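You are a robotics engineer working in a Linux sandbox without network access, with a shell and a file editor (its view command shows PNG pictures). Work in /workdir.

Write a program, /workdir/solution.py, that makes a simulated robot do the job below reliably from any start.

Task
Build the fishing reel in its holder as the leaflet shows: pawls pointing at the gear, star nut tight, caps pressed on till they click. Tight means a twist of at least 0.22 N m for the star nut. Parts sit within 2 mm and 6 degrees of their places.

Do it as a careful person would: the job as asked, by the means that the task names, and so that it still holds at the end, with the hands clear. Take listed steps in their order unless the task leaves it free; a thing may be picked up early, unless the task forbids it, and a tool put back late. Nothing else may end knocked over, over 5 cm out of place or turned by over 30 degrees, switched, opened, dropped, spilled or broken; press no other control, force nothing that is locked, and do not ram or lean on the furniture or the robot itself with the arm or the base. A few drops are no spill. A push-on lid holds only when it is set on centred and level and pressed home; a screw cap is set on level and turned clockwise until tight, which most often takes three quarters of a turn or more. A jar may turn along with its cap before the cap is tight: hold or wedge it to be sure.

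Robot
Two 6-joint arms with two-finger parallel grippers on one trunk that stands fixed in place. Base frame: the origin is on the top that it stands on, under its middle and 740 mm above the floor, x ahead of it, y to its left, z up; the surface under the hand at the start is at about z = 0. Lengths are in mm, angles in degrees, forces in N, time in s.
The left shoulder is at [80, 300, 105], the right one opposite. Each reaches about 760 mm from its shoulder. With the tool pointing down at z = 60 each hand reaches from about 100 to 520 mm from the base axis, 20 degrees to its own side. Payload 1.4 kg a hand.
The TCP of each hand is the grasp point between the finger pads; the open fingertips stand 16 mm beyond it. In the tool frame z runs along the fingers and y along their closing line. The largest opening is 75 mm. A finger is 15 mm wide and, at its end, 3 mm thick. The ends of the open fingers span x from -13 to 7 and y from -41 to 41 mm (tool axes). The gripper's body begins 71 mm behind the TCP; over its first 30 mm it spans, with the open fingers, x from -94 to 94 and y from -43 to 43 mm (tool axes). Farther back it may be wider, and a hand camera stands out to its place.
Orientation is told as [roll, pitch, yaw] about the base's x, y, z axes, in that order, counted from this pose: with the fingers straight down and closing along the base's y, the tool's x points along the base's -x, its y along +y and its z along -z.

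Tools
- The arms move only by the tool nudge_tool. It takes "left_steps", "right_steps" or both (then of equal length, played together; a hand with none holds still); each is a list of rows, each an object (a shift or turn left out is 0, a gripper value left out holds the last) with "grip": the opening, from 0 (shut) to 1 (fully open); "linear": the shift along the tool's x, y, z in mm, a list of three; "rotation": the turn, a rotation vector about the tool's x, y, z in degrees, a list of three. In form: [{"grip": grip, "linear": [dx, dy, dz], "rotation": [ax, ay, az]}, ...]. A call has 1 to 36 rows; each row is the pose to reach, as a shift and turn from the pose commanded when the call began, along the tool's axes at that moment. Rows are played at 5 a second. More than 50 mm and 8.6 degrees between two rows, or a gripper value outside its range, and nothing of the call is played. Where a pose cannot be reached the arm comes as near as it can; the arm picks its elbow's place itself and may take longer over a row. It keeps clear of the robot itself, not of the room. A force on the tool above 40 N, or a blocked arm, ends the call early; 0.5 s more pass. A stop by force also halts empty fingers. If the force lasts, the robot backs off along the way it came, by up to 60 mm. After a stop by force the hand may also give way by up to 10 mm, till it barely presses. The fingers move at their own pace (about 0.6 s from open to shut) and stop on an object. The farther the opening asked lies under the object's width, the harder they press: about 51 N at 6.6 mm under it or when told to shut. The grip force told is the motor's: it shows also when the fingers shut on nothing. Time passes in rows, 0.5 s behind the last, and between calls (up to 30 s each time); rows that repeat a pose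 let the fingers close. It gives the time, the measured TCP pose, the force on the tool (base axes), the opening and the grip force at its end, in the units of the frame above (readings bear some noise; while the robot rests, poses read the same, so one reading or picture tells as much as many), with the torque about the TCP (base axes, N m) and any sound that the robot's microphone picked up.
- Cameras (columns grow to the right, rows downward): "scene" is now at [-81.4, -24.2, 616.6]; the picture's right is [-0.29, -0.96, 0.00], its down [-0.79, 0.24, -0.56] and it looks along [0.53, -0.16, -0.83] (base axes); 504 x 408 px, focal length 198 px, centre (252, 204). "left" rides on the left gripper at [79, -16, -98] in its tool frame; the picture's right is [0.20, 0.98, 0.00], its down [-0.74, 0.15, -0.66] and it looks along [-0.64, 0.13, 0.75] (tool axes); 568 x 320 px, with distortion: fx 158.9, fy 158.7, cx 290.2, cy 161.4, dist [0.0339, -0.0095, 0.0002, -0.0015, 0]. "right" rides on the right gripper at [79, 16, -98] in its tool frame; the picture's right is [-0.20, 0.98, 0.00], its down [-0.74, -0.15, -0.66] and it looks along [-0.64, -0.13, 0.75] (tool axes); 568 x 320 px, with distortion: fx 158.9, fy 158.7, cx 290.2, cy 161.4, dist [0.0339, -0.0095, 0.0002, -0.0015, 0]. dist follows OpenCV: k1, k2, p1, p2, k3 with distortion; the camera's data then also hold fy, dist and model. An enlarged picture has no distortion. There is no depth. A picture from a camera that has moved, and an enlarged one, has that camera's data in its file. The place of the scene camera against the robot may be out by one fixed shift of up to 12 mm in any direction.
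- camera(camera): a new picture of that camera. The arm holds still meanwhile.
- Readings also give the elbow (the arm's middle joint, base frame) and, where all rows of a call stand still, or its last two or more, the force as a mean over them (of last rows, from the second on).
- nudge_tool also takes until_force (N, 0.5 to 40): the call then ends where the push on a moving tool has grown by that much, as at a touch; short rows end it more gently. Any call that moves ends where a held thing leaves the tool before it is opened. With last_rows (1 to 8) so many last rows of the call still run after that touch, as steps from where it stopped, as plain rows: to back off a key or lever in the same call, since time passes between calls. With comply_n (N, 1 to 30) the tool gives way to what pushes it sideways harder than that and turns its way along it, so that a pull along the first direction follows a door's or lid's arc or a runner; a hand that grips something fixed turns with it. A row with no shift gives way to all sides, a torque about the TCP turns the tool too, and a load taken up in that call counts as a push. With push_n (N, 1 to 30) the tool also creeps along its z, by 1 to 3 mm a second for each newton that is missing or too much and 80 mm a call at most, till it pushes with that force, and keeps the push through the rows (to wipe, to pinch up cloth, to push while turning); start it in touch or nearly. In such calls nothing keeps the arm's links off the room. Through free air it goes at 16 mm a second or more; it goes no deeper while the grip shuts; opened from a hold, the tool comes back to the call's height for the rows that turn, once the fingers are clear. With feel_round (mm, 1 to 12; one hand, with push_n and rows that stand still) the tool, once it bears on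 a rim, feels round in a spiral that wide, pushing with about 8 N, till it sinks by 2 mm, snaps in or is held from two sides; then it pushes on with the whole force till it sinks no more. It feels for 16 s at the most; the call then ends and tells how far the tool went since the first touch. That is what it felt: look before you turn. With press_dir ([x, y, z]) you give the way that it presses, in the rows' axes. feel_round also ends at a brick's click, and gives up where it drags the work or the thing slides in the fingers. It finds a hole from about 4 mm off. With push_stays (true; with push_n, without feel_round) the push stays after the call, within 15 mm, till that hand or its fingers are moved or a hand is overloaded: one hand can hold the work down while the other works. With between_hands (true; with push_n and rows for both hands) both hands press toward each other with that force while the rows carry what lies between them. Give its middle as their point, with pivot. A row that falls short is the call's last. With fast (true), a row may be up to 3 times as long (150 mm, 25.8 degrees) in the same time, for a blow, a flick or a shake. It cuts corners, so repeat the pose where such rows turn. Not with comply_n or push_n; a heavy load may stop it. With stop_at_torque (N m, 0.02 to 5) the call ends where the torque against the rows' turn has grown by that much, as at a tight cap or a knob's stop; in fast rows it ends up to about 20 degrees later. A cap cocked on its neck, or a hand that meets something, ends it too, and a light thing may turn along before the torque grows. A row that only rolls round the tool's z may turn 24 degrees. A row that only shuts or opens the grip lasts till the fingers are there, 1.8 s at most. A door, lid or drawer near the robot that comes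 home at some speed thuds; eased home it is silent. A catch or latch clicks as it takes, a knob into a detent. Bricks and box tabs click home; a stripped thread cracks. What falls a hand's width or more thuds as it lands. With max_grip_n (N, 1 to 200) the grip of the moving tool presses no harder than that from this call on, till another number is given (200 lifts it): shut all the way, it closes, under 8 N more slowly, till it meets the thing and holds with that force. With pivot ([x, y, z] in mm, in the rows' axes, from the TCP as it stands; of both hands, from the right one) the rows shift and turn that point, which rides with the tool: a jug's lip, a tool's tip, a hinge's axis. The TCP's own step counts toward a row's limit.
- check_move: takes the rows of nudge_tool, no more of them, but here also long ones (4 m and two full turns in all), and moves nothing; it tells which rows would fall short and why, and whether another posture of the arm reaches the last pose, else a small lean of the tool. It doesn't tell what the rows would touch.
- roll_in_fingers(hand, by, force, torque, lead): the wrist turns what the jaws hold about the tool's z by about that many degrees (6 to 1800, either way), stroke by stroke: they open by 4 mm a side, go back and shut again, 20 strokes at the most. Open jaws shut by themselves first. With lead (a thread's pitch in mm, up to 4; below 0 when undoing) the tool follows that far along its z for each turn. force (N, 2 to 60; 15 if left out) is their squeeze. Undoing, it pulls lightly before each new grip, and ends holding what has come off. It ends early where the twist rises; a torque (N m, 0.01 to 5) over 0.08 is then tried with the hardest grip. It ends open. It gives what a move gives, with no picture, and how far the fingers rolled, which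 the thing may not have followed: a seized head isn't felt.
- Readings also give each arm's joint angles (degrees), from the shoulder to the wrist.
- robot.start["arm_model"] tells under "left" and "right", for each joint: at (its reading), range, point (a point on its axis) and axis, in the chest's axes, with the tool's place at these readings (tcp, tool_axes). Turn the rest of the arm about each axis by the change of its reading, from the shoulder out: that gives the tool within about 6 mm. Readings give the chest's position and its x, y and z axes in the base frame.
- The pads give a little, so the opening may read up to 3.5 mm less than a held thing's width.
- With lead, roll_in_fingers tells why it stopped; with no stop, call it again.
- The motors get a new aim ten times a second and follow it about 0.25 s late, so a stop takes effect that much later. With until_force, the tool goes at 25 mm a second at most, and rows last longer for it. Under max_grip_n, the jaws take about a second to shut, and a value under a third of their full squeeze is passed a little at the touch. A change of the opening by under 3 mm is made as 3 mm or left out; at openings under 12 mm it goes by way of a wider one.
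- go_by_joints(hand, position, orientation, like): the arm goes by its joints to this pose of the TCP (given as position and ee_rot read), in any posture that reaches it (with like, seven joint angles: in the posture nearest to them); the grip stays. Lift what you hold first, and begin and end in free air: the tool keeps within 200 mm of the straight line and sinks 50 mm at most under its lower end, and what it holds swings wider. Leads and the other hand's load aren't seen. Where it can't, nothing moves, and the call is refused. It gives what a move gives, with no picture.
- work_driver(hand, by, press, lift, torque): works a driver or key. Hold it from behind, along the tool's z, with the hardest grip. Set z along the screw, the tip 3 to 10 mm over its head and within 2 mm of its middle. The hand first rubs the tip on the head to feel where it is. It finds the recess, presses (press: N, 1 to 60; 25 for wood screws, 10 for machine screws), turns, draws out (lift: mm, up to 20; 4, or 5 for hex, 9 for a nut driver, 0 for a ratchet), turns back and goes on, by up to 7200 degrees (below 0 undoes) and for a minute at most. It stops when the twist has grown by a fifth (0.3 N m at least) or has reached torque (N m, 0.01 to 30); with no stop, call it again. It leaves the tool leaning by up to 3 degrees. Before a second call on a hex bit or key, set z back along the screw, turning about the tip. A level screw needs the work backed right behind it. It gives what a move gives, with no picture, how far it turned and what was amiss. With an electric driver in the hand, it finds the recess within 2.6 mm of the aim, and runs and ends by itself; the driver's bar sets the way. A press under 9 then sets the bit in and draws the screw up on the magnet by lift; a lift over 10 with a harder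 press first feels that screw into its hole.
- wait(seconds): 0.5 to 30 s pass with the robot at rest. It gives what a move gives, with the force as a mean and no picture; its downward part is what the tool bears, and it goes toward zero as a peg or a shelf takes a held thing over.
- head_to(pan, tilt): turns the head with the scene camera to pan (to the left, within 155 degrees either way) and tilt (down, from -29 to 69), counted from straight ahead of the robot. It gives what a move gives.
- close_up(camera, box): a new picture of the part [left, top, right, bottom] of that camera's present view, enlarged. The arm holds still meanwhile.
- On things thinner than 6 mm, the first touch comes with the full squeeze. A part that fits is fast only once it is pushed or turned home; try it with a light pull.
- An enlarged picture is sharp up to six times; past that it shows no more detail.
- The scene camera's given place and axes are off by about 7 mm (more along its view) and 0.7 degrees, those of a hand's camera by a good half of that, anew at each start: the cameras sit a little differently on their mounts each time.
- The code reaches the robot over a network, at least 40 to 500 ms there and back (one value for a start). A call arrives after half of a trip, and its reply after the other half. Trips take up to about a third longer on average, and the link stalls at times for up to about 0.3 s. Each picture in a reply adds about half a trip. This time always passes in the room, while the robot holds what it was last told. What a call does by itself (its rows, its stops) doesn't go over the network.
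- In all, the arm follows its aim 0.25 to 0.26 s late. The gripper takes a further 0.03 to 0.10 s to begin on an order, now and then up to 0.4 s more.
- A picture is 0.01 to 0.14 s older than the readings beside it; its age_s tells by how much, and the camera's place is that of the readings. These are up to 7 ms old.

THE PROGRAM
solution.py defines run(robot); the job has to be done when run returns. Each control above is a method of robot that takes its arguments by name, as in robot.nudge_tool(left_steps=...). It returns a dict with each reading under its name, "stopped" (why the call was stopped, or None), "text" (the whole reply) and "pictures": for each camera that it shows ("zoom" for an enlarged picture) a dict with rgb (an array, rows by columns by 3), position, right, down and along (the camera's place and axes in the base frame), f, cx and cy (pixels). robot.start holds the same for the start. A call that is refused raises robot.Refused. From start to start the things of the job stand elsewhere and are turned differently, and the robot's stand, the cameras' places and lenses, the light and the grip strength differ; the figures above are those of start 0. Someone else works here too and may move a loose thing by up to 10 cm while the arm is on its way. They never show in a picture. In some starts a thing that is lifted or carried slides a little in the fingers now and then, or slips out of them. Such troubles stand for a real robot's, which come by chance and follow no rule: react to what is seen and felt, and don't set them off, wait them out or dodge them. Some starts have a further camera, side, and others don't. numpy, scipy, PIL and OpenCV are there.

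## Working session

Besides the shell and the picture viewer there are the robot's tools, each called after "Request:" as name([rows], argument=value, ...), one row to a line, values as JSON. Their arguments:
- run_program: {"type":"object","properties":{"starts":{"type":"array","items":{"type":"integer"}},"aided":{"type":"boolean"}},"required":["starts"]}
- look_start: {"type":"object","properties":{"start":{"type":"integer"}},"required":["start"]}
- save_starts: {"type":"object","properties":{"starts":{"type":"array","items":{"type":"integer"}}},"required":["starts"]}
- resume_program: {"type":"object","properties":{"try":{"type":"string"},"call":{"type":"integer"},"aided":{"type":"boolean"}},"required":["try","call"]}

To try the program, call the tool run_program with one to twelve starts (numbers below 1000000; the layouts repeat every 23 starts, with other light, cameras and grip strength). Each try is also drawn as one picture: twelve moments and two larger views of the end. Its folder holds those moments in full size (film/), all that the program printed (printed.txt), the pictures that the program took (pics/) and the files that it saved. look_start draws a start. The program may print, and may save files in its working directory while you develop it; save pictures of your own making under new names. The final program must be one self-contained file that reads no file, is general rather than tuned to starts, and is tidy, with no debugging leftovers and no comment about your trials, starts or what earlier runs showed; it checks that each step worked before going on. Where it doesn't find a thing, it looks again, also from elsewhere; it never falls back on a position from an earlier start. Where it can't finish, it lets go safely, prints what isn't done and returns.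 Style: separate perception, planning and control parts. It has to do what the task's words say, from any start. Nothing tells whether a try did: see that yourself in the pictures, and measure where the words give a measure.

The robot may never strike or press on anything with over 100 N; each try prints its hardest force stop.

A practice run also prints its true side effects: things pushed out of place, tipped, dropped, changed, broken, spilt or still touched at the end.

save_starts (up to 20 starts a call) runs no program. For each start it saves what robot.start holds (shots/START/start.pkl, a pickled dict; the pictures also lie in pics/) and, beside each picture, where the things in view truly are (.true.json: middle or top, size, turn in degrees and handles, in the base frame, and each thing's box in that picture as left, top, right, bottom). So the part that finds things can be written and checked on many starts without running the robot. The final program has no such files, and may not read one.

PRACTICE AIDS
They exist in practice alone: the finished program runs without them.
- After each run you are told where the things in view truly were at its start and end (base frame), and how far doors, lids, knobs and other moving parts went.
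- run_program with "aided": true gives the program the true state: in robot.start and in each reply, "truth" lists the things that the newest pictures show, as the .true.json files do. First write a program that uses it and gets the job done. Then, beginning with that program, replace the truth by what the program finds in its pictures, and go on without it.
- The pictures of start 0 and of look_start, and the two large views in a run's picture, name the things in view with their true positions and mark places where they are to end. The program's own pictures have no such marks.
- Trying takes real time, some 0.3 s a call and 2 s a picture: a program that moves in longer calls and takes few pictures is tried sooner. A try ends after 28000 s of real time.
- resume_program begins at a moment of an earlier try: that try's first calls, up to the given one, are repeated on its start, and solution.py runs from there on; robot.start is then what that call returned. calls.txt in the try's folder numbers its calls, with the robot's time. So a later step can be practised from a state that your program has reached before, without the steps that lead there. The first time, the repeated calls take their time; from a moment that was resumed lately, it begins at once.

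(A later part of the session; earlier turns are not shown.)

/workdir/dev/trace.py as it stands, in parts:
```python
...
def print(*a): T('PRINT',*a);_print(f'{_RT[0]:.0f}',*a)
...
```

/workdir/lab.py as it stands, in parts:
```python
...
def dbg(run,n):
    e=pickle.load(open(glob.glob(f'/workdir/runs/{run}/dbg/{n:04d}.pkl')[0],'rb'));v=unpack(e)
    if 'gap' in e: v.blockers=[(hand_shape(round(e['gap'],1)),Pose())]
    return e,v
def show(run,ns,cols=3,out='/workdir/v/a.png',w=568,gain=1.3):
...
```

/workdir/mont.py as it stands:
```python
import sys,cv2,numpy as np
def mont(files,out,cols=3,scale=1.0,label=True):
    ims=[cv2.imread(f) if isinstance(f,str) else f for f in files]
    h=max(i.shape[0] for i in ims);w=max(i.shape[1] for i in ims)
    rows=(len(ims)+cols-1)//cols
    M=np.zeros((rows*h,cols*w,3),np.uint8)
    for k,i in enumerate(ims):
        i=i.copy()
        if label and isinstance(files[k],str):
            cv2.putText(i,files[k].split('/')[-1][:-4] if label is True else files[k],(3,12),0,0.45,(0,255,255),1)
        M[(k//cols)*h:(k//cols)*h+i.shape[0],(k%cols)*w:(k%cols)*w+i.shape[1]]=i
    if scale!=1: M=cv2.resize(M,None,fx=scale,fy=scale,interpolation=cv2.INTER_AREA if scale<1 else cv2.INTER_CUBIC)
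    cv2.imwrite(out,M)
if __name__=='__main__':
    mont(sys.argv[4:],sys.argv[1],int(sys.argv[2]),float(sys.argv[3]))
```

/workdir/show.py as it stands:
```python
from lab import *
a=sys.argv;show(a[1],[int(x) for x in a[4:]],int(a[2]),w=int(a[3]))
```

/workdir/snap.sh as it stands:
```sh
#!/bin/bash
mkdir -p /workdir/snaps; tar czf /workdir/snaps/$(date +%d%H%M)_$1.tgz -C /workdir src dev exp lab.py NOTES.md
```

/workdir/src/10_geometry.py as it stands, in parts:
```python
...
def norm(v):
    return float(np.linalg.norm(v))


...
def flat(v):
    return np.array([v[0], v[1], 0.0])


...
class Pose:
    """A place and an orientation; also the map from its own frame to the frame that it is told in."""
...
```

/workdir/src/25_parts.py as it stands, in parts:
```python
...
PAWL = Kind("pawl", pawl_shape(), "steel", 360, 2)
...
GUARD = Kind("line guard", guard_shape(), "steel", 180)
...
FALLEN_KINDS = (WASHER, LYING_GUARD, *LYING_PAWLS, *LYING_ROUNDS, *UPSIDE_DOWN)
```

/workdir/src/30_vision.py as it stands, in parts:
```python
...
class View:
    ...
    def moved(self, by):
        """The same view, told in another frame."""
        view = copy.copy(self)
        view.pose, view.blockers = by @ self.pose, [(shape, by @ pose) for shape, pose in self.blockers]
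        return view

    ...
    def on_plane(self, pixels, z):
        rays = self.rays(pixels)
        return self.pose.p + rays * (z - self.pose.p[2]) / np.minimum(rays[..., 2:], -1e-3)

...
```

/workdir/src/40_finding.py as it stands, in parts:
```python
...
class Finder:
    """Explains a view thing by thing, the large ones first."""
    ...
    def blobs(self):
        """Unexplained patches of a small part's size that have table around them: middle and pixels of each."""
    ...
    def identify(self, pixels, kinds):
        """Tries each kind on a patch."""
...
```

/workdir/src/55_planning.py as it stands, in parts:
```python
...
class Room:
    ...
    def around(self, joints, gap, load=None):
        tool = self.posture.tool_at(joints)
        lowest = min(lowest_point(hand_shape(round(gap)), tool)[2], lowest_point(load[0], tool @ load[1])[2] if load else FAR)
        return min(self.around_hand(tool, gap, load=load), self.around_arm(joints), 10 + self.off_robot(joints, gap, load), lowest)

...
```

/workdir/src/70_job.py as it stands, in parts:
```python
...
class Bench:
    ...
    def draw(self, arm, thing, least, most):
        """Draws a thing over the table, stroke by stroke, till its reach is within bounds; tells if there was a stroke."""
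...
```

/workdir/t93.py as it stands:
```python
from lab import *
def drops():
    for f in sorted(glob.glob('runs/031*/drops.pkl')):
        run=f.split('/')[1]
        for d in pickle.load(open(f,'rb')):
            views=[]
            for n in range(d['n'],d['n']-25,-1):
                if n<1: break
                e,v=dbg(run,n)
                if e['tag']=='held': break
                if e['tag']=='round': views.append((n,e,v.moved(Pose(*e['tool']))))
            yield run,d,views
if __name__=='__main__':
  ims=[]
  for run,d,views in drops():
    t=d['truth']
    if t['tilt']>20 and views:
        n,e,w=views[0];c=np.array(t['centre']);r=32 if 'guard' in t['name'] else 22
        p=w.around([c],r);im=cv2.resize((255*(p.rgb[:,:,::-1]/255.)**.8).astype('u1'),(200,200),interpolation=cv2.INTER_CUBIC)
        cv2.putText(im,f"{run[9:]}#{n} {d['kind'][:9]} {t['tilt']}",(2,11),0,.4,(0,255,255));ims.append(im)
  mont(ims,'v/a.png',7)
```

```bash
cd /workdir && awk '$1>209 && $1<373' runs/037_start1/trace.txt | grep -E "round|PRINT|TRUTH line" | sed 's/ err.*//' | cut -c1-220 | head -14; awk '$1>138 && $1<200' runs/037_start8/trace.txt | grep -E "round|PRINT|TRUTH line" | sed 's/ err.*//' | cut -c1-220 | head -8; grep -m2 "scene \[" runs/037_start12/trace.txt | tail -1| cut -c1-900; python3 show.py 037_start3 2 600 27 31; sed -n 150,219p src/45_hand_eye.py
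```

```text
 213.8  round #80 ['bearing 0.66 [358.4  70.2]', 'gear 0.64 [297.  140.3]']
 257.7  round #84 ['gear 0.64 [297.  141.4]']
 257.7 PRINT trouble the tipped line guard 92 isn't where it was
 260.9  round #88 ['bearing 0.68 [358.3  69.2]', 'gear 0.64 [297. 140.]', 'tipped line guard 92 0.32 [383.3 219.6]', 'handle cap 0.82 [306.9  51. ]']
 264.2  round #89 []
 313.0  round #93 ['gear 0.65 [297.6 141.8]']
 313.0 PRINT trouble the tipped line guard 92 isn't where it was
 316.5  round #97 ['bearing 0.68 [358.6  69.6]', 'gear 0.65 [297.4 140.4]', 'tipped line guard 92 0.32 [386.6 220.6]', 'handle cap 0.83 [307.5  50.9]', 'tipped handle 90 0.30 [388.1 206.1]']
 362.8  round #101 ['gear 0.65 [296.8 141. ]']
 362.8 PRINT trouble the tipped line guard 92 isn't where it was
 366.3  round #104 ['bearing 0.68 [358.7  69.7]', 'gear 0.65 [297.3 140.1]', 'tipped line guard 92 0.44 [392.3 214. ]', 'handle cap 0.83 [307.5  50.5]']
 369.1  round #105 ['gear 0.65 [297.8 142.3]', 'tipped line guard 92 0.44 [382.2 222.2]']
 142.2  round #29 ['pawl 0.75 [189.2 199.7]', 'gear 0.61 [307.1 153.6]']
 196.5  round #33 ['line guard 0.55 [314.3 271.6]']
  63.4 scene ['leaflet 0.92 [571  -4]', 'sleeve 0.76 [234 192]', 'holder 0.71 [365 226]', 'back plat 0.66 [646 416]', 'star nut 0.59 [278 -78]', 'spindle c 0.80 [ 212 -212]', 'handle 0.74 [336 -46]', 'handle 0.74 [168 278]', 'handle ca 0.80 [521 210]', 'handle ca 0.82 [480 293]', 'line guar 0.62 [504 447]', 'bearing 0.61 [774 519]', 'bearing 0.32 [582 559]', 'line guar 0.41 [ 90 378]', 'pressure  0.76 [ 312 -161]', 'spool 0.74 [150 110]', 'washer re 0.69 [401  53]', 'cork wash 0.69 [401  53]', 'pressure  0.49 [774 308]', 'bearing 0.69 [687 259]', 'pawl 0.43 [279 174]', 'pawl 0.58 [541 499]']
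        view = self.view([point + share * reach * way for way in round_directions(12) for share in (0.1, 0.6, 1)], zoom)
        if view is None:
            return []
        self.clear_cells(scene, view, point, reach)
        world = view.moved(self.posture.tool)
        seen = [thing for thing in scene.near(point, reach) if thing.kind is not LEAFLET and thing.state != FITTED
                and len(world.outline(*thing.placed)[0]) > 6]
        poses = {}
        for thing in sorted(seen, key=lambda thing: (thing.kind not in LARGE_KINDS, -thing.merit)):
            others = [other.placed for other in scene.near(thing.pose.p, 120, [thing]) if other.unsure < 3]
            if thing.kind in (HOLDER, PLATE) and norm(flat(thing.pose.p - point)) < 40 and not scene.one(PLATE, FITTED):
                thing.pose = right_way_round(world, thing.kind, thing.pose, others)
            if thing.kind in LARGE_KINDS or thing.merit > 0.45:
                poses[thing] = self.follow(view, thing, others, 0.35 if thing.kind in LARGE_KINDS else 0.5, finest=4.0)
        confirmed = [thing for thing in poses if poses[thing]]
        finder = Finder(view.moved(self.posture.tool))
        finder.explain(FEET, Pose(), 8)
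        for thing in scene.near(point, reach + 200):
            if thing.kind is REST and any(washer not in confirmed for washer in scene.loose(WASHER)):
                continue
            if thing in confirmed:
                finder.explain(thing.kind.shape, self.posture.tool @ poses[thing], 2)
            elif thing.state != LOOSE or thing.kind in LARGE_KINDS and thing not in seen:
                finder.explain(*thing.placed, 8)
        scene.drop_absent(finder, confirmed)
        for kind in LARGE_KINDS:
            if scene.one(kind) in [None] + [thing for thing in seen if thing not in confirmed and thing.state == LOOSE]:
                sighting = finder.large(kind, point, reach)
                if sighting and sighting.merit > 0.3:
                    confirmed.append(self.take_in(scene, sighting))
                    finder.explain(kind.shape, sighting.pose)
        for sighting in finder.small(scene.small_kinds, lambda place: norm(flat(place - point)) < reach + 20):
            confirmed.append(self.take_in(scene, sighting))
        scene.map_clutter()
        return confirmed

    def take_in(self, scene, sighting):
        return scene.take_in(sighting, math.hypot(2.0, self.posture.unsure_at(sighting.pose.p)), True)

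    def clear_cells(self, scene, view, point, reach):
        colours = Finder(view.moved(self.posture.tool)).from_above(CELLS)
        near = np.hypot(*(CELLS - point)[..., :2].transpose(2, 0, 1)) < reach + 50
        scene.bare |= ndimage.binary_erosion(colours == TABLE, iterations=2) & near

    def seated(self, kind, place, rise, others):
        """Fits a thing that sits on a pin, at its place or somewhere above it."""
        shape, heights = kind.shape, np.arange(-2, rise + 1, 2.0)
        view = self.view([place.p + z * UP for z in (0, shape.height + rise)], 4.5 if shape.radius < 30 else 2.0)
        if view is None:
            return Fit(place, 0.0, 0.0)
        view = view.moved(self.posture.tool).around(np.concatenate([place.raised(z)(shape.corners) for z in (-2, rise)]), 5, 5.0)
        doubt = Doubt(spread((0.6, 0.6, 2), (1, 1, 8)))
        turns = {NUT: (0, -15, 15, 30), PAWL: (0, -20, 20)}.get(kind, (0,))
        poses = [place.raised(z).turned(rot_z(turn)) for z in heights for turn in turns]
        fits = [refine([view], shape, pose, pose, doubt, others, (4.0, 2.0, 1.2), 4.0) for pose in poses]
        best = max(fits, key=lambda fit: fit.score * math.sqrt(fit.count))
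        if best.score < 0.5:
            best.score *= painted_share(view, kind, best.pose)
        return best

    def held(self, view, kind, expected, shift, turn, others):
        """Fits a thing between the fingers. Its doubt is told along the hand's way, the closing line and its own axis."""
        way = unit(np.cross([0, 1, 0], expected.axis))
        axes = np.array([way, np.cross(expected.axis, way), expected.axis]).T
        about, own = expected.inverse()([0, 0, 10]), spread(shift, turn, axes)
        total = own + sight_errors(view, kind.shape, expected, others)[2]
        fit = locate(view, kind.shape, [expected], 2 + 2 * max(shift), Doubt(total, about), others, expected, 8.0)
        off = np.concatenate([fit.pose(about) - expected(about), rotation_vector(fit.pose.R @ expected.R.T)])
        moved = own @ np.linalg.solve(total, off)
        return Fit(expected.turned(rotation(moved[3:]), expected(about)).shifted(moved[:3]), fit.score, fit.count)
```

View /workdir/v/a.png

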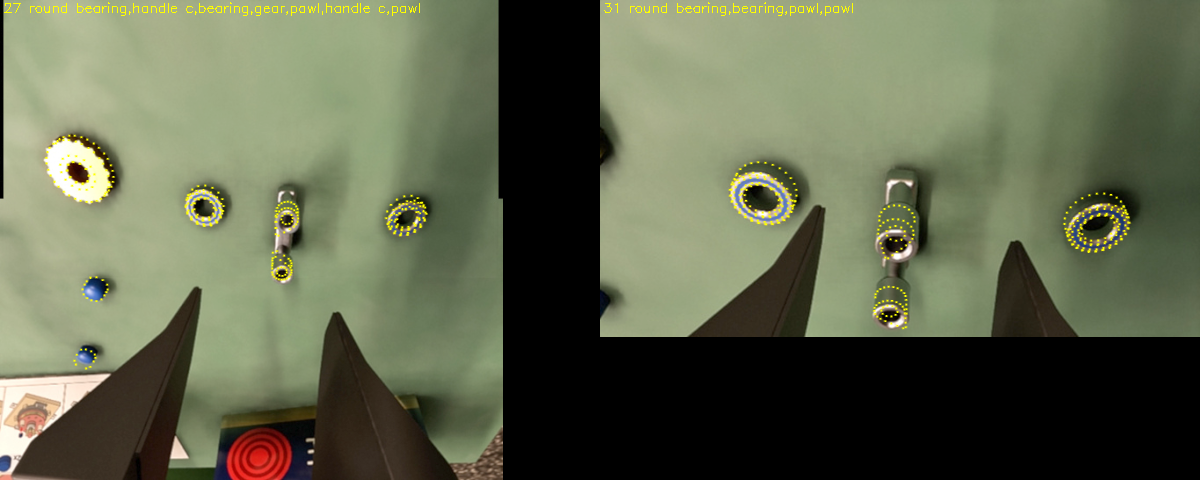

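```bash
cd /workdir && cat show.py | head -20; cat t98.py | head -30; python3 - <<'E'
import subprocess,cv2,numpy as np
ims=[]
for run,ns in (('037_start1','80 84 105'),('037_start8','29'),('037_start11','90 102')):
    for n in ns.split():
        subprocess.run(f'python3 show.py {run} 1 450 {n}',shell=True);a=cv2.imread('v/a.png');b=np.zeros((400,450,3),'u1');a=a[:400];b[:a.shape[0],:a.shape[1]]=a;ims.append(b)
cv2.imwrite('v/a.png',np.vstack([np.hstack(ims[:3]),np.hstack(ims[3:])]))
E
awk '$1>317 && $1<460' runs/037_start11/trace.txt | grep -E "closed|PICK|TRUTH check" | cut -c1-130 | head -16; sed -n 1,58p src/40_finding.py
```

```text
from lab import *
a=sys.argv;show(a[1],[int(x) for x in a[4:]],int(a[2]),w=int(a[3]))
from t93 import *
K=allkinds();ims=[]
def ident(w,c,kind):
    F=Finder(w);B=[b for b in F.blobs() if norm(flat(w.on_plane(b[0],8)-c))<30]
    if not B: return None
    b=min(B,key=lambda b:norm(flat(w.on_plane(b[0],8)-c)))
    return F.identify(b[1],SMALL_KINDS+tuple(k for k in FALLEN_KINDS if k.upright is kind))
def nm(k): return k.upright.name[:10]+str(getattr(k,'angle',''))
if __name__=='__main__':
  for run,d,views in drops():
    t=d['truth'];kind=K[d['kind']]
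    if kind in LARGE_KINDS or not any(k.upright is kind for k in FALLEN_KINDS): continue
    out=[]
    for i,(n,e,w) in enumerate(views):
        t0=time.time();s=ident(w,np.array(t['centre']),kind)
        out.append(' '.join(f'{nm(k)}:{m:.2f}' for k,(m,p) in sorted(s.guesses.items(),key=lambda x:-x[1][0])[:2]) if s else '-')
        if s and i==0 and t['tilt']>20:
            p=w.around([s.pose.p+8*UP],40 if kind is GUARD else 18);up=200/max(p.size);ims.append(draw(p,s.kind.shape,s.pose,up=up,spacing=5/up,gain=1.2))
    print(run[9:],d['kind'][:10],t['tilt'],int(t['centre'][2]),' | '.join(out))
  mont(ims,'v/a.png',7)
 317.5 PICK left tipped pawl 90b [443.2 407.6   0. ] r 398 way -70 lean 47 spare 6.00
 331.4       TRUTH check pawl (447.0, 419.0, 13.0) 35.00 tilt 90
 333.3   closed 13.20 59.70
 333.3       TRUTH check pawl (443.0, 416.0, 6.0) 35.00 tilt 90
 344.8 PICK left tipped pawl 90 [430.  416.6   0. ] r 387 way -66 lean 10 spare 6.00
 358.0       TRUTH check pawl (449.0, 418.0, 13.0) 35.00 tilt 90
 359.4   closed 13.50 59.40
 359.4       TRUTH check pawl (446.0, 417.0, 6.0) 35.00 tilt 90
 369.2 PICK left tipped pawl 90b [447.4 407.8   0. ] r 402 way 110 lean -34 spare 6.00
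 384.8       TRUTH check pawl (448.0, 418.0, 13.0) 32.00 tilt 89
 386.2   closed 13.20 60.10
 386.2       TRUTH check pawl (446.0, 413.0, 6.0) 37.00 tilt 90
 404.2 PICK left tipped pawl 90b [448.4 415.3   0. ] r 405 way -71 lean -28 spare 6.00
 412.6       TRUTH check pawl (445.0, 413.0, 6.0) 37.00 tilt 90
 417.2       TRUTH check pawl (444.0, 412.0, 11.0) 34.00 tilt 89
 418.7   closed 12.50 60.00

# ======================================================================================================
# Perception: finding the things on the table
# ======================================================================================================

TABLE, BLUE, RED, WARM, DARK, PLAIN, UNSEEN = range(7)
TABLE_GREEN = np.array([102.0, 128.0, 96.0], np.float32)
PAINTS = {name: np.array([0, *weights, 0], np.float32) for name, weights in {
    "blue": (1, 0, 0, 0.3, 0.3), "red": (0, 1, 0.2, 0.3, 0.3), "brass": (0, 0.3, 1, 0.7, 0.7),
    "steel": (0.2, 0, 0.7, 0.9, 1), "sealed": (1, 0, 0.7, 0.9, 1), "black": (0.2, 0, 0.2, 1, 0.8),
    "ivory": (0, 0, 1, 0.3, 0.9), "wood": (0, 0.4, 1, 0.3, 0.3), "paper": (0.2, 0.5, 0.5, 0, 1)}.items()}
ON_TABLE = Doubt(spread((30, 30, 2), (0.3, 0.3, 20)))


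def sort_colours(view):
    """Tells for each pixel whether it shows the green table, and if not, roughly which colour it has."""
    smooth = cv2.GaussianBlur(view.rgb.astype(np.float32), (0, 0), 1.0) + 6
    coarse = smooth[::4, ::4]
    ground = view.on_plane(np.dstack(np.meshgrid(*(np.arange(0, n, 4) for n in view.size))), 0)
    green = (coarse[..., 1] > np.maximum(1.06 * coarse[..., 0], 1.03 * coarse[..., 2])) & (coarse[..., 1] > 35)
    green &= view.filled[::4, ::4] & (np.hypot(ground[..., 0] - 250, ground[..., 1]) < 700)
    if green.sum() > 50:
        smooth *= TABLE_GREEN / np.median(coarse[green], 0)
    red, green, blue = cv2.split(smooth)
    usual = np.log(TABLE_GREEN[[0, 2]] / TABLE_GREEN[1])
    hue = np.log(np.dstack([red, blue]) / green[..., None]) / (usual @ usual)
    along, across = hue @ usual, hue @ np.array([usual[1], -usual[0]])
    washed_out = green > 1.5 * cv2.blur(green, (41, 41))
    table = (along > np.where(washed_out, 0.9, 0.38)) & (along < 2.5) & (np.abs(across) < 0.3 + 0.15 * along)
    tests = [~view.filled, table, (blue > 1.25 * red) & (blue > 1.05 * green),
             (red > 1.25 * green) & (red - green > 2.5 * (green - blue)) & (red > 45),
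             smooth.max(2) < 58, (red > 1.3 * blue) & (red > 0.9 * green)]
    return np.select(tests, [UNSEEN, TABLE, BLUE, RED, DARK, WARM], PLAIN).astype(np.uint8)


def painted_share(view, kind, pose):
    """How well the colours fit that a view shows where a thing would be."""
    part = view.around(pose(kind.shape.corners), 50, 2.0)
    colours = sort_colours(part)[silhouette(part, kind.shape, pose) > 0]
    colours = colours[(colours != TABLE) & (colours != UNSEEN)]
    return float(PAINTS[kind.paint][colours].mean()) if len(colours) else 0.0


def silhouette(view, shape, pose, margin=0.0, gap=0.0, mask=None):
    """The pixels that a shape covers, with a margin in pixels and a gap in mm around it."""
    mask = np.zeros(view.filled.shape, np.uint8) if mask is None else mask
    for piece in shape.pieces:
        points = pose(piece)
        points = points[(points - view.pose.p) @ view.pose.axis > 10]
        if len(points) > 2:
            hull = cv2.convexHull(np.round(np.clip(view.project(points), -20000, 20000)).astype(np.int32))
            cv2.fillConvexPoly(mask, hull, 1)
            border = margin + gap * view.f / max(norm(points.mean(0) - view.pose.p), 80.0)
            if border:
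                cv2.polylines(mask, [hull], True, 1, 2 * math.ceil(border))
    return mask
```

View /workdir/v/a.png

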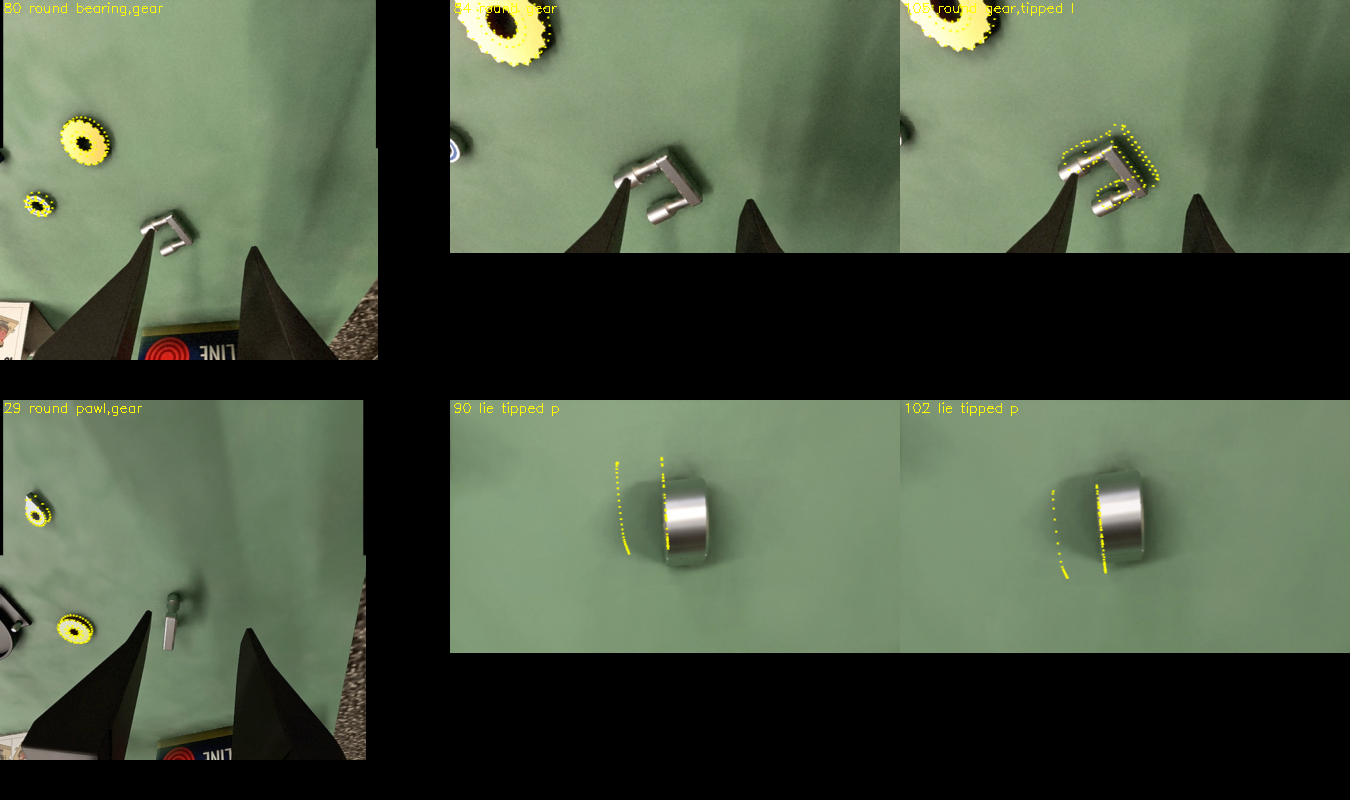

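```bash
cd /workdir && cat t93.py | head -24; grep -n "^def " lab.py; sed -n 20,135p src/20_solids.py
```

```text
from lab import *
def drops():
    for f in sorted(glob.glob('runs/031*/drops.pkl')):
        run=f.split('/')[1]
        for d in pickle.load(open(f,'rb')):
            views=[]
            for n in range(d['n'],d['n']-25,-1):
                if n<1: break
                e,v=dbg(run,n)
                if e['tag']=='held': break
                if e['tag']=='round': views.append((n,e,v.moved(Pose(*e['tool']))))
            yield run,d,views
if __name__=='__main__':
  ims=[]
  for run,d,views in drops():
    t=d['truth']
    if t['tilt']>20 and views:
        n,e,w=views[0];c=np.array(t['centre']);r=32 if 'guard' in t['name'] else 22
        p=w.around([c],r);im=cv2.resize((255*(p.rgb[:,:,::-1]/255.)**.8).astype('u1'),(200,200),interpolation=cv2.INTER_CUBIC)
        cv2.putText(im,f"{run[9:]}#{n} {d['kind'][:9]} {t['tilt']}",(2,11),0,.4,(0,255,255));ims.append(im)
  mont(ims,'v/a.png',7)
6:def draw(view,shape,pose,others=(),gain=1.0,up=1,im=None,col=(0,255,255),spacing=5):
13:def tagged(run):
20:def toolpose(r,s):
22:def undist(p,z=2):
27:def truth(s):
32:def unpack(e):
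35:def loadlog(run): return pickle.load(open(run+'/log.pkl','rb'))
38:def detect_all(v):
44:def true_view(v,T,res=None,tol=60):
59:def topview(v,x0,x1,y0,y1,z=0,k=2,grid=20):
66:def tv(s,tag,i):
68:def sideview(v,o,u0,u1,z0,z1,k=2,grid=20,e=None):
79:def allkinds(): return {k.name:k for k in [*globals().values(),*FALLEN_KINDS] if isinstance(k,Kind)}
80:def dbg(run,n):
84:def show(run,ns,cols=3,out='/workdir/v/a.png',w=568,gain=1.3):
97:def load_state(run,k):
    """Along rays, the stretch over which one coordinate lies between two values."""
    step = np.where(np.abs(step) < 1e-9, 1e-9, step)
    a, b = (low - start) / step, (high - start) / step
    return np.minimum(a, b), np.maximum(a, b)


def span_in_circle(start, step, radius):
    """Along rays, the stretch that lies within an upright cylinder about the origin."""
    a = np.maximum((step ** 2).sum(1), 1e-12)
    b = (start * step).sum(1)
    root = b * b - a * ((start ** 2).sum(1) - radius ** 2)
    half = np.sqrt(np.maximum(root, 0))
    return np.where(root > 0, (-b - half) / a, FAR), np.where(root > 0, (-b + half) / a, FAR)


class Lathe:
    """A turned solid. Its wall and its bore are lists of (radius, z) from below.

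    The rings (radius, z, weight) are the circles on it that show as edges; the top's rim may be rounded.
    """

    def __init__(self, wall, bore=(), rings=(), at=(0, 0), rounded=0.0, weight=1.0):
        self.wall, self.bore = ([(*a, *b) for a, b in zip(line, line[1:]) if b[1] > a[1]] for line in (wall, bore))
        self.rings, self.rounded, self.weight = rings, rounded, weight
        self.at = np.array([at[0], at[1], 0.0])
        if rounded:
            r0, z0, r1, z1 = self.wall.pop()
            self.wall += [(r0, z0, r1, z1 - rounded), (r1, z1 - rounded, r1 - 0.6 * rounded, z1)]

    def edges(self, eye, spacing):
        eye, found = eye - self.at, []
        for radius, z, weight in self.rings:
            out = round_directions(max(round(2 * math.pi * radius / spacing), 10))
            found.append((radius * out + z * UP, out @ QUARTER_TURN, weight))
        far, toward = max(math.hypot(eye[0], eye[1]), 1e-6), bearing_of(eye)
        for r0, z0, r1, z1 in self.wall[:-1] if self.rounded else self.wall:
            cosine = (r0 + (r1 - r0) / (z1 - z0) * (eye[2] - z0)) / far
            n = round((z1 - z0) / spacing)
            if abs(cosine) < 1 and n:
                for sign in (-1, 1):
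                    out = heading(toward + sign * math.degrees(math.acos(np.clip(cosine, -1, 1))))
                    low, high = r0 * out + z0 * UP, r1 * out + z1 * UP
                    found.append((low + shares(n) * (high - low), np.tile(unit(high - low), (n, 1)), 1.0))
        if self.rounded:
            radius, z = self.wall[-1][:2]
            out = round_directions(max(round(math.pi * radius / spacing), 6), 180, toward + 90)
            core = (radius - self.rounded) * out + z * UP
            across, up = ((eye - core) * out).sum(1), eye[2] - z
            slope = np.arctan2(up, across) - np.arccos(self.rounded / np.hypot(up, across))
            normals = np.cos(slope)[:, None] * out + np.sin(slope)[:, None] * UP
            points = core + self.rounded * normals
            found.append((points, unit(np.cross(normals, eye - points)), 1.0))
        return [(points + self.at, tangents, weight * self.weight) for points, tangents, weight in found]

    def hides(self, points, rays):
        points, inside = points - self.at, 0.0
        for sections, sign in ((self.wall, 1), (self.bore, -1)):
            for r0, z0, r1, z1 in sections:
                a, b = span_in_slab(points[:, 2], rays[:, 2], z0, z1)
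                c, d = span_in_circle(points[:, :2], rays[:, :2], min(r0, r1) - 0.03 if sign > 0 else max(r0, r1) + 0.03)
                inside += sign * np.maximum(np.minimum(b, d) - np.maximum(np.maximum(a, c), 0), 0)
        return inside > 0.1 + np.zeros(len(points))

    def pieces(self):
        """Convex pieces, each as its corner points."""
        out = round_directions(24)
        return [np.concatenate([r0 * out + z0 * UP, r1 * out + z1 * UP]) + self.at for r0, z0, r1, z1 in self.wall]

    def distances(self, points):
        radii, z = np.hypot(*(points - self.at)[:, :2].T), points[:, 2]
        return np.min([np.maximum(radii - max(r0, r1), np.maximum(z0 - z, z - z1)) for r0, z0, r1, z1 in self.wall]
                      or [FAR + z], 0)

    def cloud(self, spacing):
        """Points on the surface."""
        if not self.wall:
            return []
        path = np.reshape(self.wall, (-1, 2)).tolist() + np.reshape(self.bore, (-1, 2)).tolist()[::-1]
        path = np.array(path + [(0.01, path[-1][1])] * bool(path[-1][1]))
        profile = np.concatenate([np.linspace(a, b, 1 + math.ceil(norm(b - a) / spacing))[1:] for a, b in zip(path, path[1:])])
        return [r * round_directions(max(6, math.ceil(7 * r / spacing))) + z * UP + self.at for r, z in profile]


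class Block:
    """A convex solid between two polygons with the same number of corners."""

    def __init__(self, bottom, top, weight=1.0, show="top sides bottom"):
        self.bottom, self.top = np.array(bottom, float), np.array(top, float)
        self.weight = weight
        ahead = np.roll(np.arange(len(self.top)), -1)
        lines = {"top": zip(self.top, self.top[ahead]), "sides": zip(self.bottom, self.top),
                 "bottom": zip(self.bottom, self.bottom[ahead])}
        self.lines = [line for name in show.split() for line in lines[name]]
        normals = np.cross(self.bottom[ahead] - self.bottom + self.top[ahead] - self.top, self.top - self.bottom)
        anchors = np.concatenate([self.bottom, [self.bottom[0], self.top[0]]])
        caps = [np.cross(face, face[ahead]).sum(0) for face in (self.bottom, self.top)]
        normals = unit(np.concatenate([normals, caps]))
        middle = (self.bottom.mean(0) + self.top.mean(0)) / 2
        self.normals = normals * np.sign(((anchors - middle) * normals).sum(1))[:, None]
        self.limits = (anchors * self.normals).sum(1) - 0.03

    @staticmethod
    def prism(polygon, z0, z1, **options):
        return Block([(x, y, z0) for x, y in polygon], [(x, y, z1) for x, y in polygon], **options)

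    @staticmethod
    def box(x0, x1, y0, y1, z0, z1, **options):
        return Block.prism([(x0, y0), (x1, y0), (x1, y1), (x0, y1)], z0, z1, **options)

    def edges(self, eye, spacing):
        return line_samples(self.lines, spacing, self.weight)

    def hides(self, points, rays):
        slope = rays @ self.normals.T
        slope = np.where(np.abs(slope) < 1e-9, 1e-9, slope)
        reach = (self.limits - points @ self.normals.T) / slope
```

```bash
cd /workdir && cat > t100.py <<'E'
from t93 import *
def W(run,n): e,v=dbg(run,n);return v.moved(Pose(*e['tool'])) if 'tool' in e else v
def cases():
    C=[(f'{run[9:]}#{n}',w,np.array(d['truth']['centre'],float),d['truth']['tilt']) for run,d,views in drops() if 'guard' in d['kind'] and d['truth']['centre'][2]<24 for n,e,w in views]
    for run,ns,c,t in (('037_start1',(80,84,88,93,104,105,106),(390,218,7),92),('037_start3',(27,31),(390,220,20),180),('037_start10',(62,),(420,343,7),92),('037_start8',(29,33,34),(314,272,20),0)):
        C+=[(f'{run[9:]}#{n}',W(run,n),np.array(c,float),t) for n in ns]
    return C
if __name__=='__main__':
  ims=[]
  for name,w,c,t in cases():
    F=Finder(w);B=[b for b in F.blobs() if norm(flat(w.on_plane(b[0],8)-c))<45];out=[]
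    for b in B[:1]:
        for k in (GUARD,PAWL,*[k for k in FALLEN_KINDS if k.upright is GUARD]):
            s=F.identify(b[1],[k]);out.append((s.merit if s else 0,k,s))
    print(name,t,len(B),[f'{m:.2f}' for m,k,s in out])
    p=w.around([c],45);up=220/max(p.size)
    if out and max(o[0] for o in out):
        m,k,s=max(out,key=lambda o:o[0]);im=draw(p,k.shape,s.pose,up=up,spacing=5/up,gain=1.2)
    else: im=cv2.resize(p.rgb[:,:,::-1],None,fx=up,fy=up)
    im=np.ascontiguousarray(im);cv2.putText(im,name,(2,11),0,.4,(0,255,255))
    if t>20: ims.append(im)
  mont(ims,'v/a.png',6)
E
time python3 t100.py
```

```text
17#78 92 1 ['0.15', '0.14', '0.37']
17#75 92 1 ['0.39', '0.11', '0.46']
21#96 92 1 ['0.15', '0.11', '0.39']
21#93 92 1 ['0.20', '0.18', '0.49']
4#87 92 1 ['0.29', '0.10', '0.57']
4#86 92 1 ['0.28', '0.16', '0.54']
7#99 0 0 []
7#95 0 0 []
1#80 92 0 []
1#84 92 1 ['0.22', '0.15', '0.29']
1#88 92 1 ['0.21', '0.17', '0.33']
1#93 92 1 ['0.19', '0.15', '0.29']
1#104 92 1 ['0.22', '0.16', '0.45']
1#105 92 1 ['0.20', '0.15', '0.30']
1#106 92 1 ['0.17', '0.11', '0.58']
3#27 180 2 ['0.27', '0.40', '0.00']
3#31 180 2 ['0.00', '0.39', '0.00']
10#62 92 1 ['0.09', '0.04', '0.39']
8#29 0 0 []
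8#33 0 1 ['0.62', '0.11', '0.39']
8#34 0 1 ['0.52', '0.11', '0.23']
real	0m7.732s
user	0m7.391s
sys	0m0.368s
```

View /workdir/v/a.png

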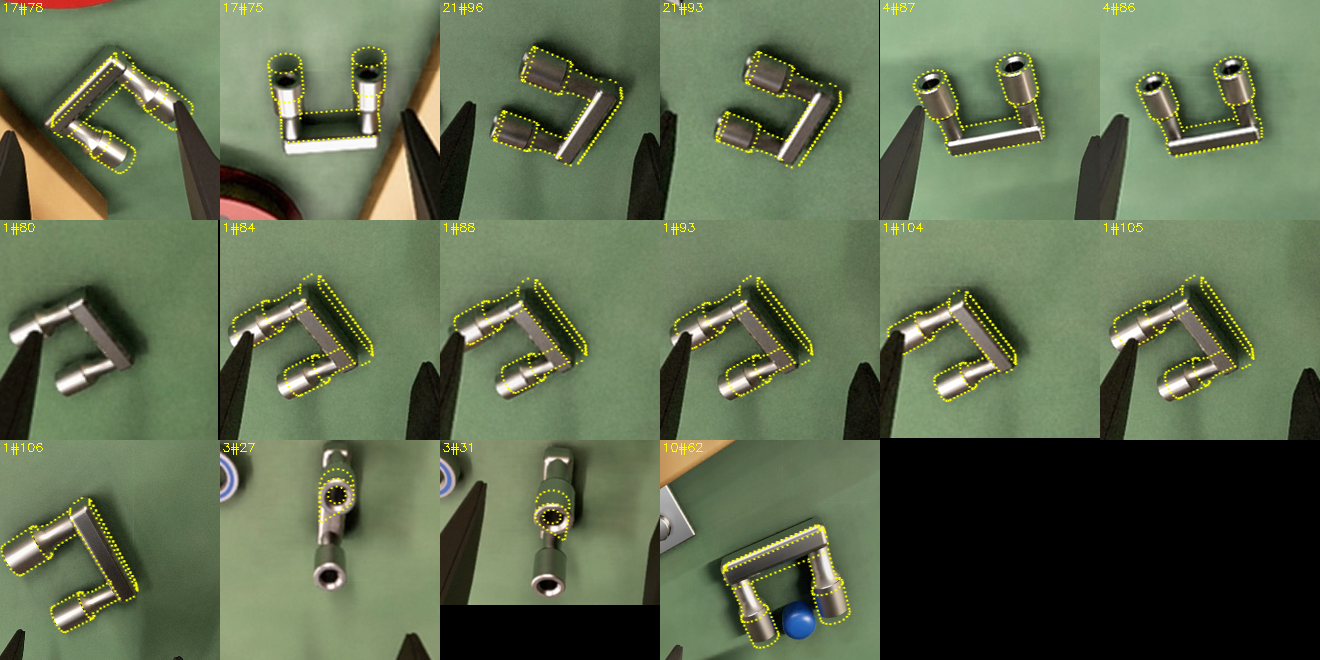

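```bash
cd /workdir && ./snap.sh ctx14a >/dev/null; grep -n "def slide_search" -A32 src/30_vision.py; grep -n "def around" -A16 src/30_vision.py; grep -n "    def follow" -A48 src/45_hand_eye.py; for s in 1 3 6 8 10 11; do grep -A60 "PICK.*tipped" runs/037_start$s/trace.txt | grep -E "PICK|closed" | grep -A1 "tipped" | grep -v "^--" | awk '{printf "%s ", ($2=="PICK")? $5" "$6" "$7 : $3"\n"}' | grep -v pawl; done
```

```text
247:def slide_search(view, shape, poses, reach, others=(), keep=3, slack=2.0, in_plane=True):
248-    """Slides each pose's outline over the picture, by up to reach mm, and returns the best places."""
249-    scale = view.scale(poses[0].p)
250-    stride = max(1, int(slack))
251-    span = int(reach * scale / stride) + 1
252-    pad = span * stride
253-    maps = [cv2.copyMakeBorder(cv2.GaussianBlur(m, (0, 0), slack * 0.6), pad, pad, pad, pad,
254-                               cv2.BORDER_CONSTANT, value=0.05) for m in view.edge_maps]
255-    spacing = max(4.0, shape.radius * scale / 10)
256-    found = []
257-    for pose in poses:
258-        _, pixels, normals, weights = view.outline(shape, pose, spacing, others)
259-        if len(pixels) < 6:
260-            continue
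261-        bins = np.round(np.arctan2(normals[:, 1], normals[:, 0]) / math.pi * EDGE_BINS).astype(int) % EDGE_BINS
262-        votes = np.zeros((2 * span + 1, 2 * span + 1), np.float32)
263-        for (u, v), k, weight in zip(np.round(pixels).astype(int), bins, weights):
264-            votes += np.float32(weight) * maps[k][v:v + 2 * pad + 1:stride, u:u + 2 * pad + 1:stride]
265-        votes /= weights.sum()
266-        tops = np.argwhere(votes == cv2.dilate(votes, np.ones((5, 5), np.uint8)))
267-        middle = pose.p + pose.axis * shape.height / 2
268-        for row, column in sorted(tops, key=lambda t: -votes[t[0], t[1]])[:keep]:
269-            ray = view.rays(view.project(middle) + (np.array([column, row]) - span) * stride)
270-            normal = pose.axis if in_plane and ray @ pose.axis < -0.3 else -unit(middle - view.pose.p)
271-            depth = (middle - view.pose.p) @ normal / min(ray @ normal, -1e-3)
272-            found.append((float(votes[row, column]), pose.shifted(view.pose.p + depth * ray - middle)))
273-    found.sort(key=lambda item: -item[0])
274-    return [pose for _, pose in found[:keep]]
275-
54:    def around(self, points, margin, finest=None):
55-        """The part of the view that shows some points with a margin (mm), at most so many pixels to the mm."""
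56-        pixels, scale = self.project(points), self.scale(np.mean(points, 0))
57-        low = np.clip(pixels.min(0) - margin * scale - 8, 0, self.size - 16).astype(int)
58-        high = np.clip(pixels.max(0) + margin * scale + 8, low + 16, self.size).astype(int)
59-        area = np.s_[low[1]:high[1], low[0]:high[0]]
60-        part = View(self.rgb[area], self.f, self.centre - low, self.pose, self.blockers, self.filled[area])
61-        return part.shrunk(finest / scale) if finest and finest < 0.8 * scale else part
62-
63-    def shrunk(self, factor):
64-        rgb, filled = (cv2.resize(a, None, fx=factor, fy=factor, interpolation=cv2.INTER_AREA)
65-                       for a in (self.rgb, self.filled.astype(np.float32)))
66-        return View(rgb, self.f * factor, (self.centre + 0.5) * factor - 0.5, self.pose, self.blockers, filled > 0.99)
67-
68-    def seen_from(self, pose):
69-        """The same picture, with another idea of where its camera was."""
70-        view = copy.copy(self)
105:    def follow(self, view, thing, others=(), least=0.3, play=None, yaw_play=3.0, finest=8.0, astray=False, shape=None):
106-        """Finds a known thing in a view, by its own shape or another, and returns its pose in the tool's frame or None.
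107-
108-        This corrects both the thing's place and the idea of where the hand is, which may have gone astray.
109-        """
110-        shape, posture = shape or thing.kind.shape, self.posture
111-        covariance = posture.covariance + astray * np.diag(STRAY ** 2)
112-        world = view.moved(posture.tool)
113-        middle, general, in_depth = sight_errors(world, shape, thing.pose, others)
114-        about, effect = thing.pose.inverse()(middle), posture.effect_at(middle)
115-        play = max(thing.unsure, 1.0) if play is None else play
116-        own = spread((play, play, 0.01), (0.01, 0.01, 40.0 if shape.marks and thing.turned else yaw_play))
117-        total = effect @ covariance @ effect.T + own + general
118-        reach = np.clip(2 + 3 * math.sqrt(np.linalg.eigvalsh(total[:3, :3])[-1]), 4, 30 if astray else 45)
119-        total += in_depth
120-        turns = np.arange(-2 * yaw_play, 2 * yaw_play + 1, 6.0) if thing.kind.period and yaw_play > 5 else [0.0]
121-        ray, depths = unit(middle - world.pose.p), np.arange(-15, 16, 5.0) if astray else [0.0]
122-        poses = [thing.pose.turned(rot_z(turn)).shifted(depth * ray) for turn in turns for depth in depths]
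123-        fit = locate(world, shape, poses, reach, Doubt(total, about), others, thing.pose, finest, thing.turned, not astray)
124-        off = np.concatenate([fit.pose(about) - middle, rotation_vector(fit.pose.R @ thing.pose.R.T)])
125-        pull = np.linalg.solve(total, off)
126-        if fit.score < least or fit.count < 15 or off @ pull > 80 * fit.score ** 2:
127-            return None
128-        if reach > 10 and thing.kind not in LARGE_KINDS and painted_share(world, thing.kind, fit.pose) < 0.5:
129-            return None
130-        seen_at = posture.tool.inverse() @ fit.pose
131-        gain = covariance @ effect.T @ np.linalg.inv(total)
132-        posture.errors = posture.errors - gain @ off
133-        posture.covariance = covariance - gain @ (total - np.linalg.inv(fit.information)) @ gain.T
134-        moved = own @ pull
135-        thing.pose = thing.pose.turned(rot_z(moved[5]), middle).shifted(flat(moved))
136-        thing.unsure = min(thing.unsure, max(2.0, posture.unsure_at(thing.middle)))
137-        thing.turned &= shape is not thing.kind.shape
138-        return seen_at
139-
140-    def insist(self, view, thing, others, least=0.3, **options):
141-        """Follows a thing; before a poor fit is taken, a good one is looked for farther off."""
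142-        for bar, astray in ((GOOD_FIT, False), (GOOD_FIT, True), (least, False)):
143-            if seen_at := self.follow(view, thing, others, bar, astray=astray, **options):
144-                return seen_at
145-        return None
146-
147-    def look_round(self, scene, point, reach):
148-        """Brings the scene up to date around a point: finds the known things again, and notes new ones."""
149-        zoom = float(np.clip(norm(self.posture.tool(self.mount.p) - point) / reach, 2.5, 4.5))
150-        view = self.view([point + share * reach * way for way in round_directions(12) for share in (0.1, 0.6, 1)], zoom)
151-        if view is None:
152-            return []
153-        self.clear_cells(scene, view, point, reach)
handle 90 [ 17.30
 handle 90 [ [ 245.6 -411.4 line guard 92 44.60
 
spindle cap 180 17.50
 spindle cap 90 17.50
 
spindle cap 180 17.60
 spindle cap 90 17.60
 
handle cap 90 14.70
 
line guard 92 44.70
 
handle 90 [262. 16.50
 
```

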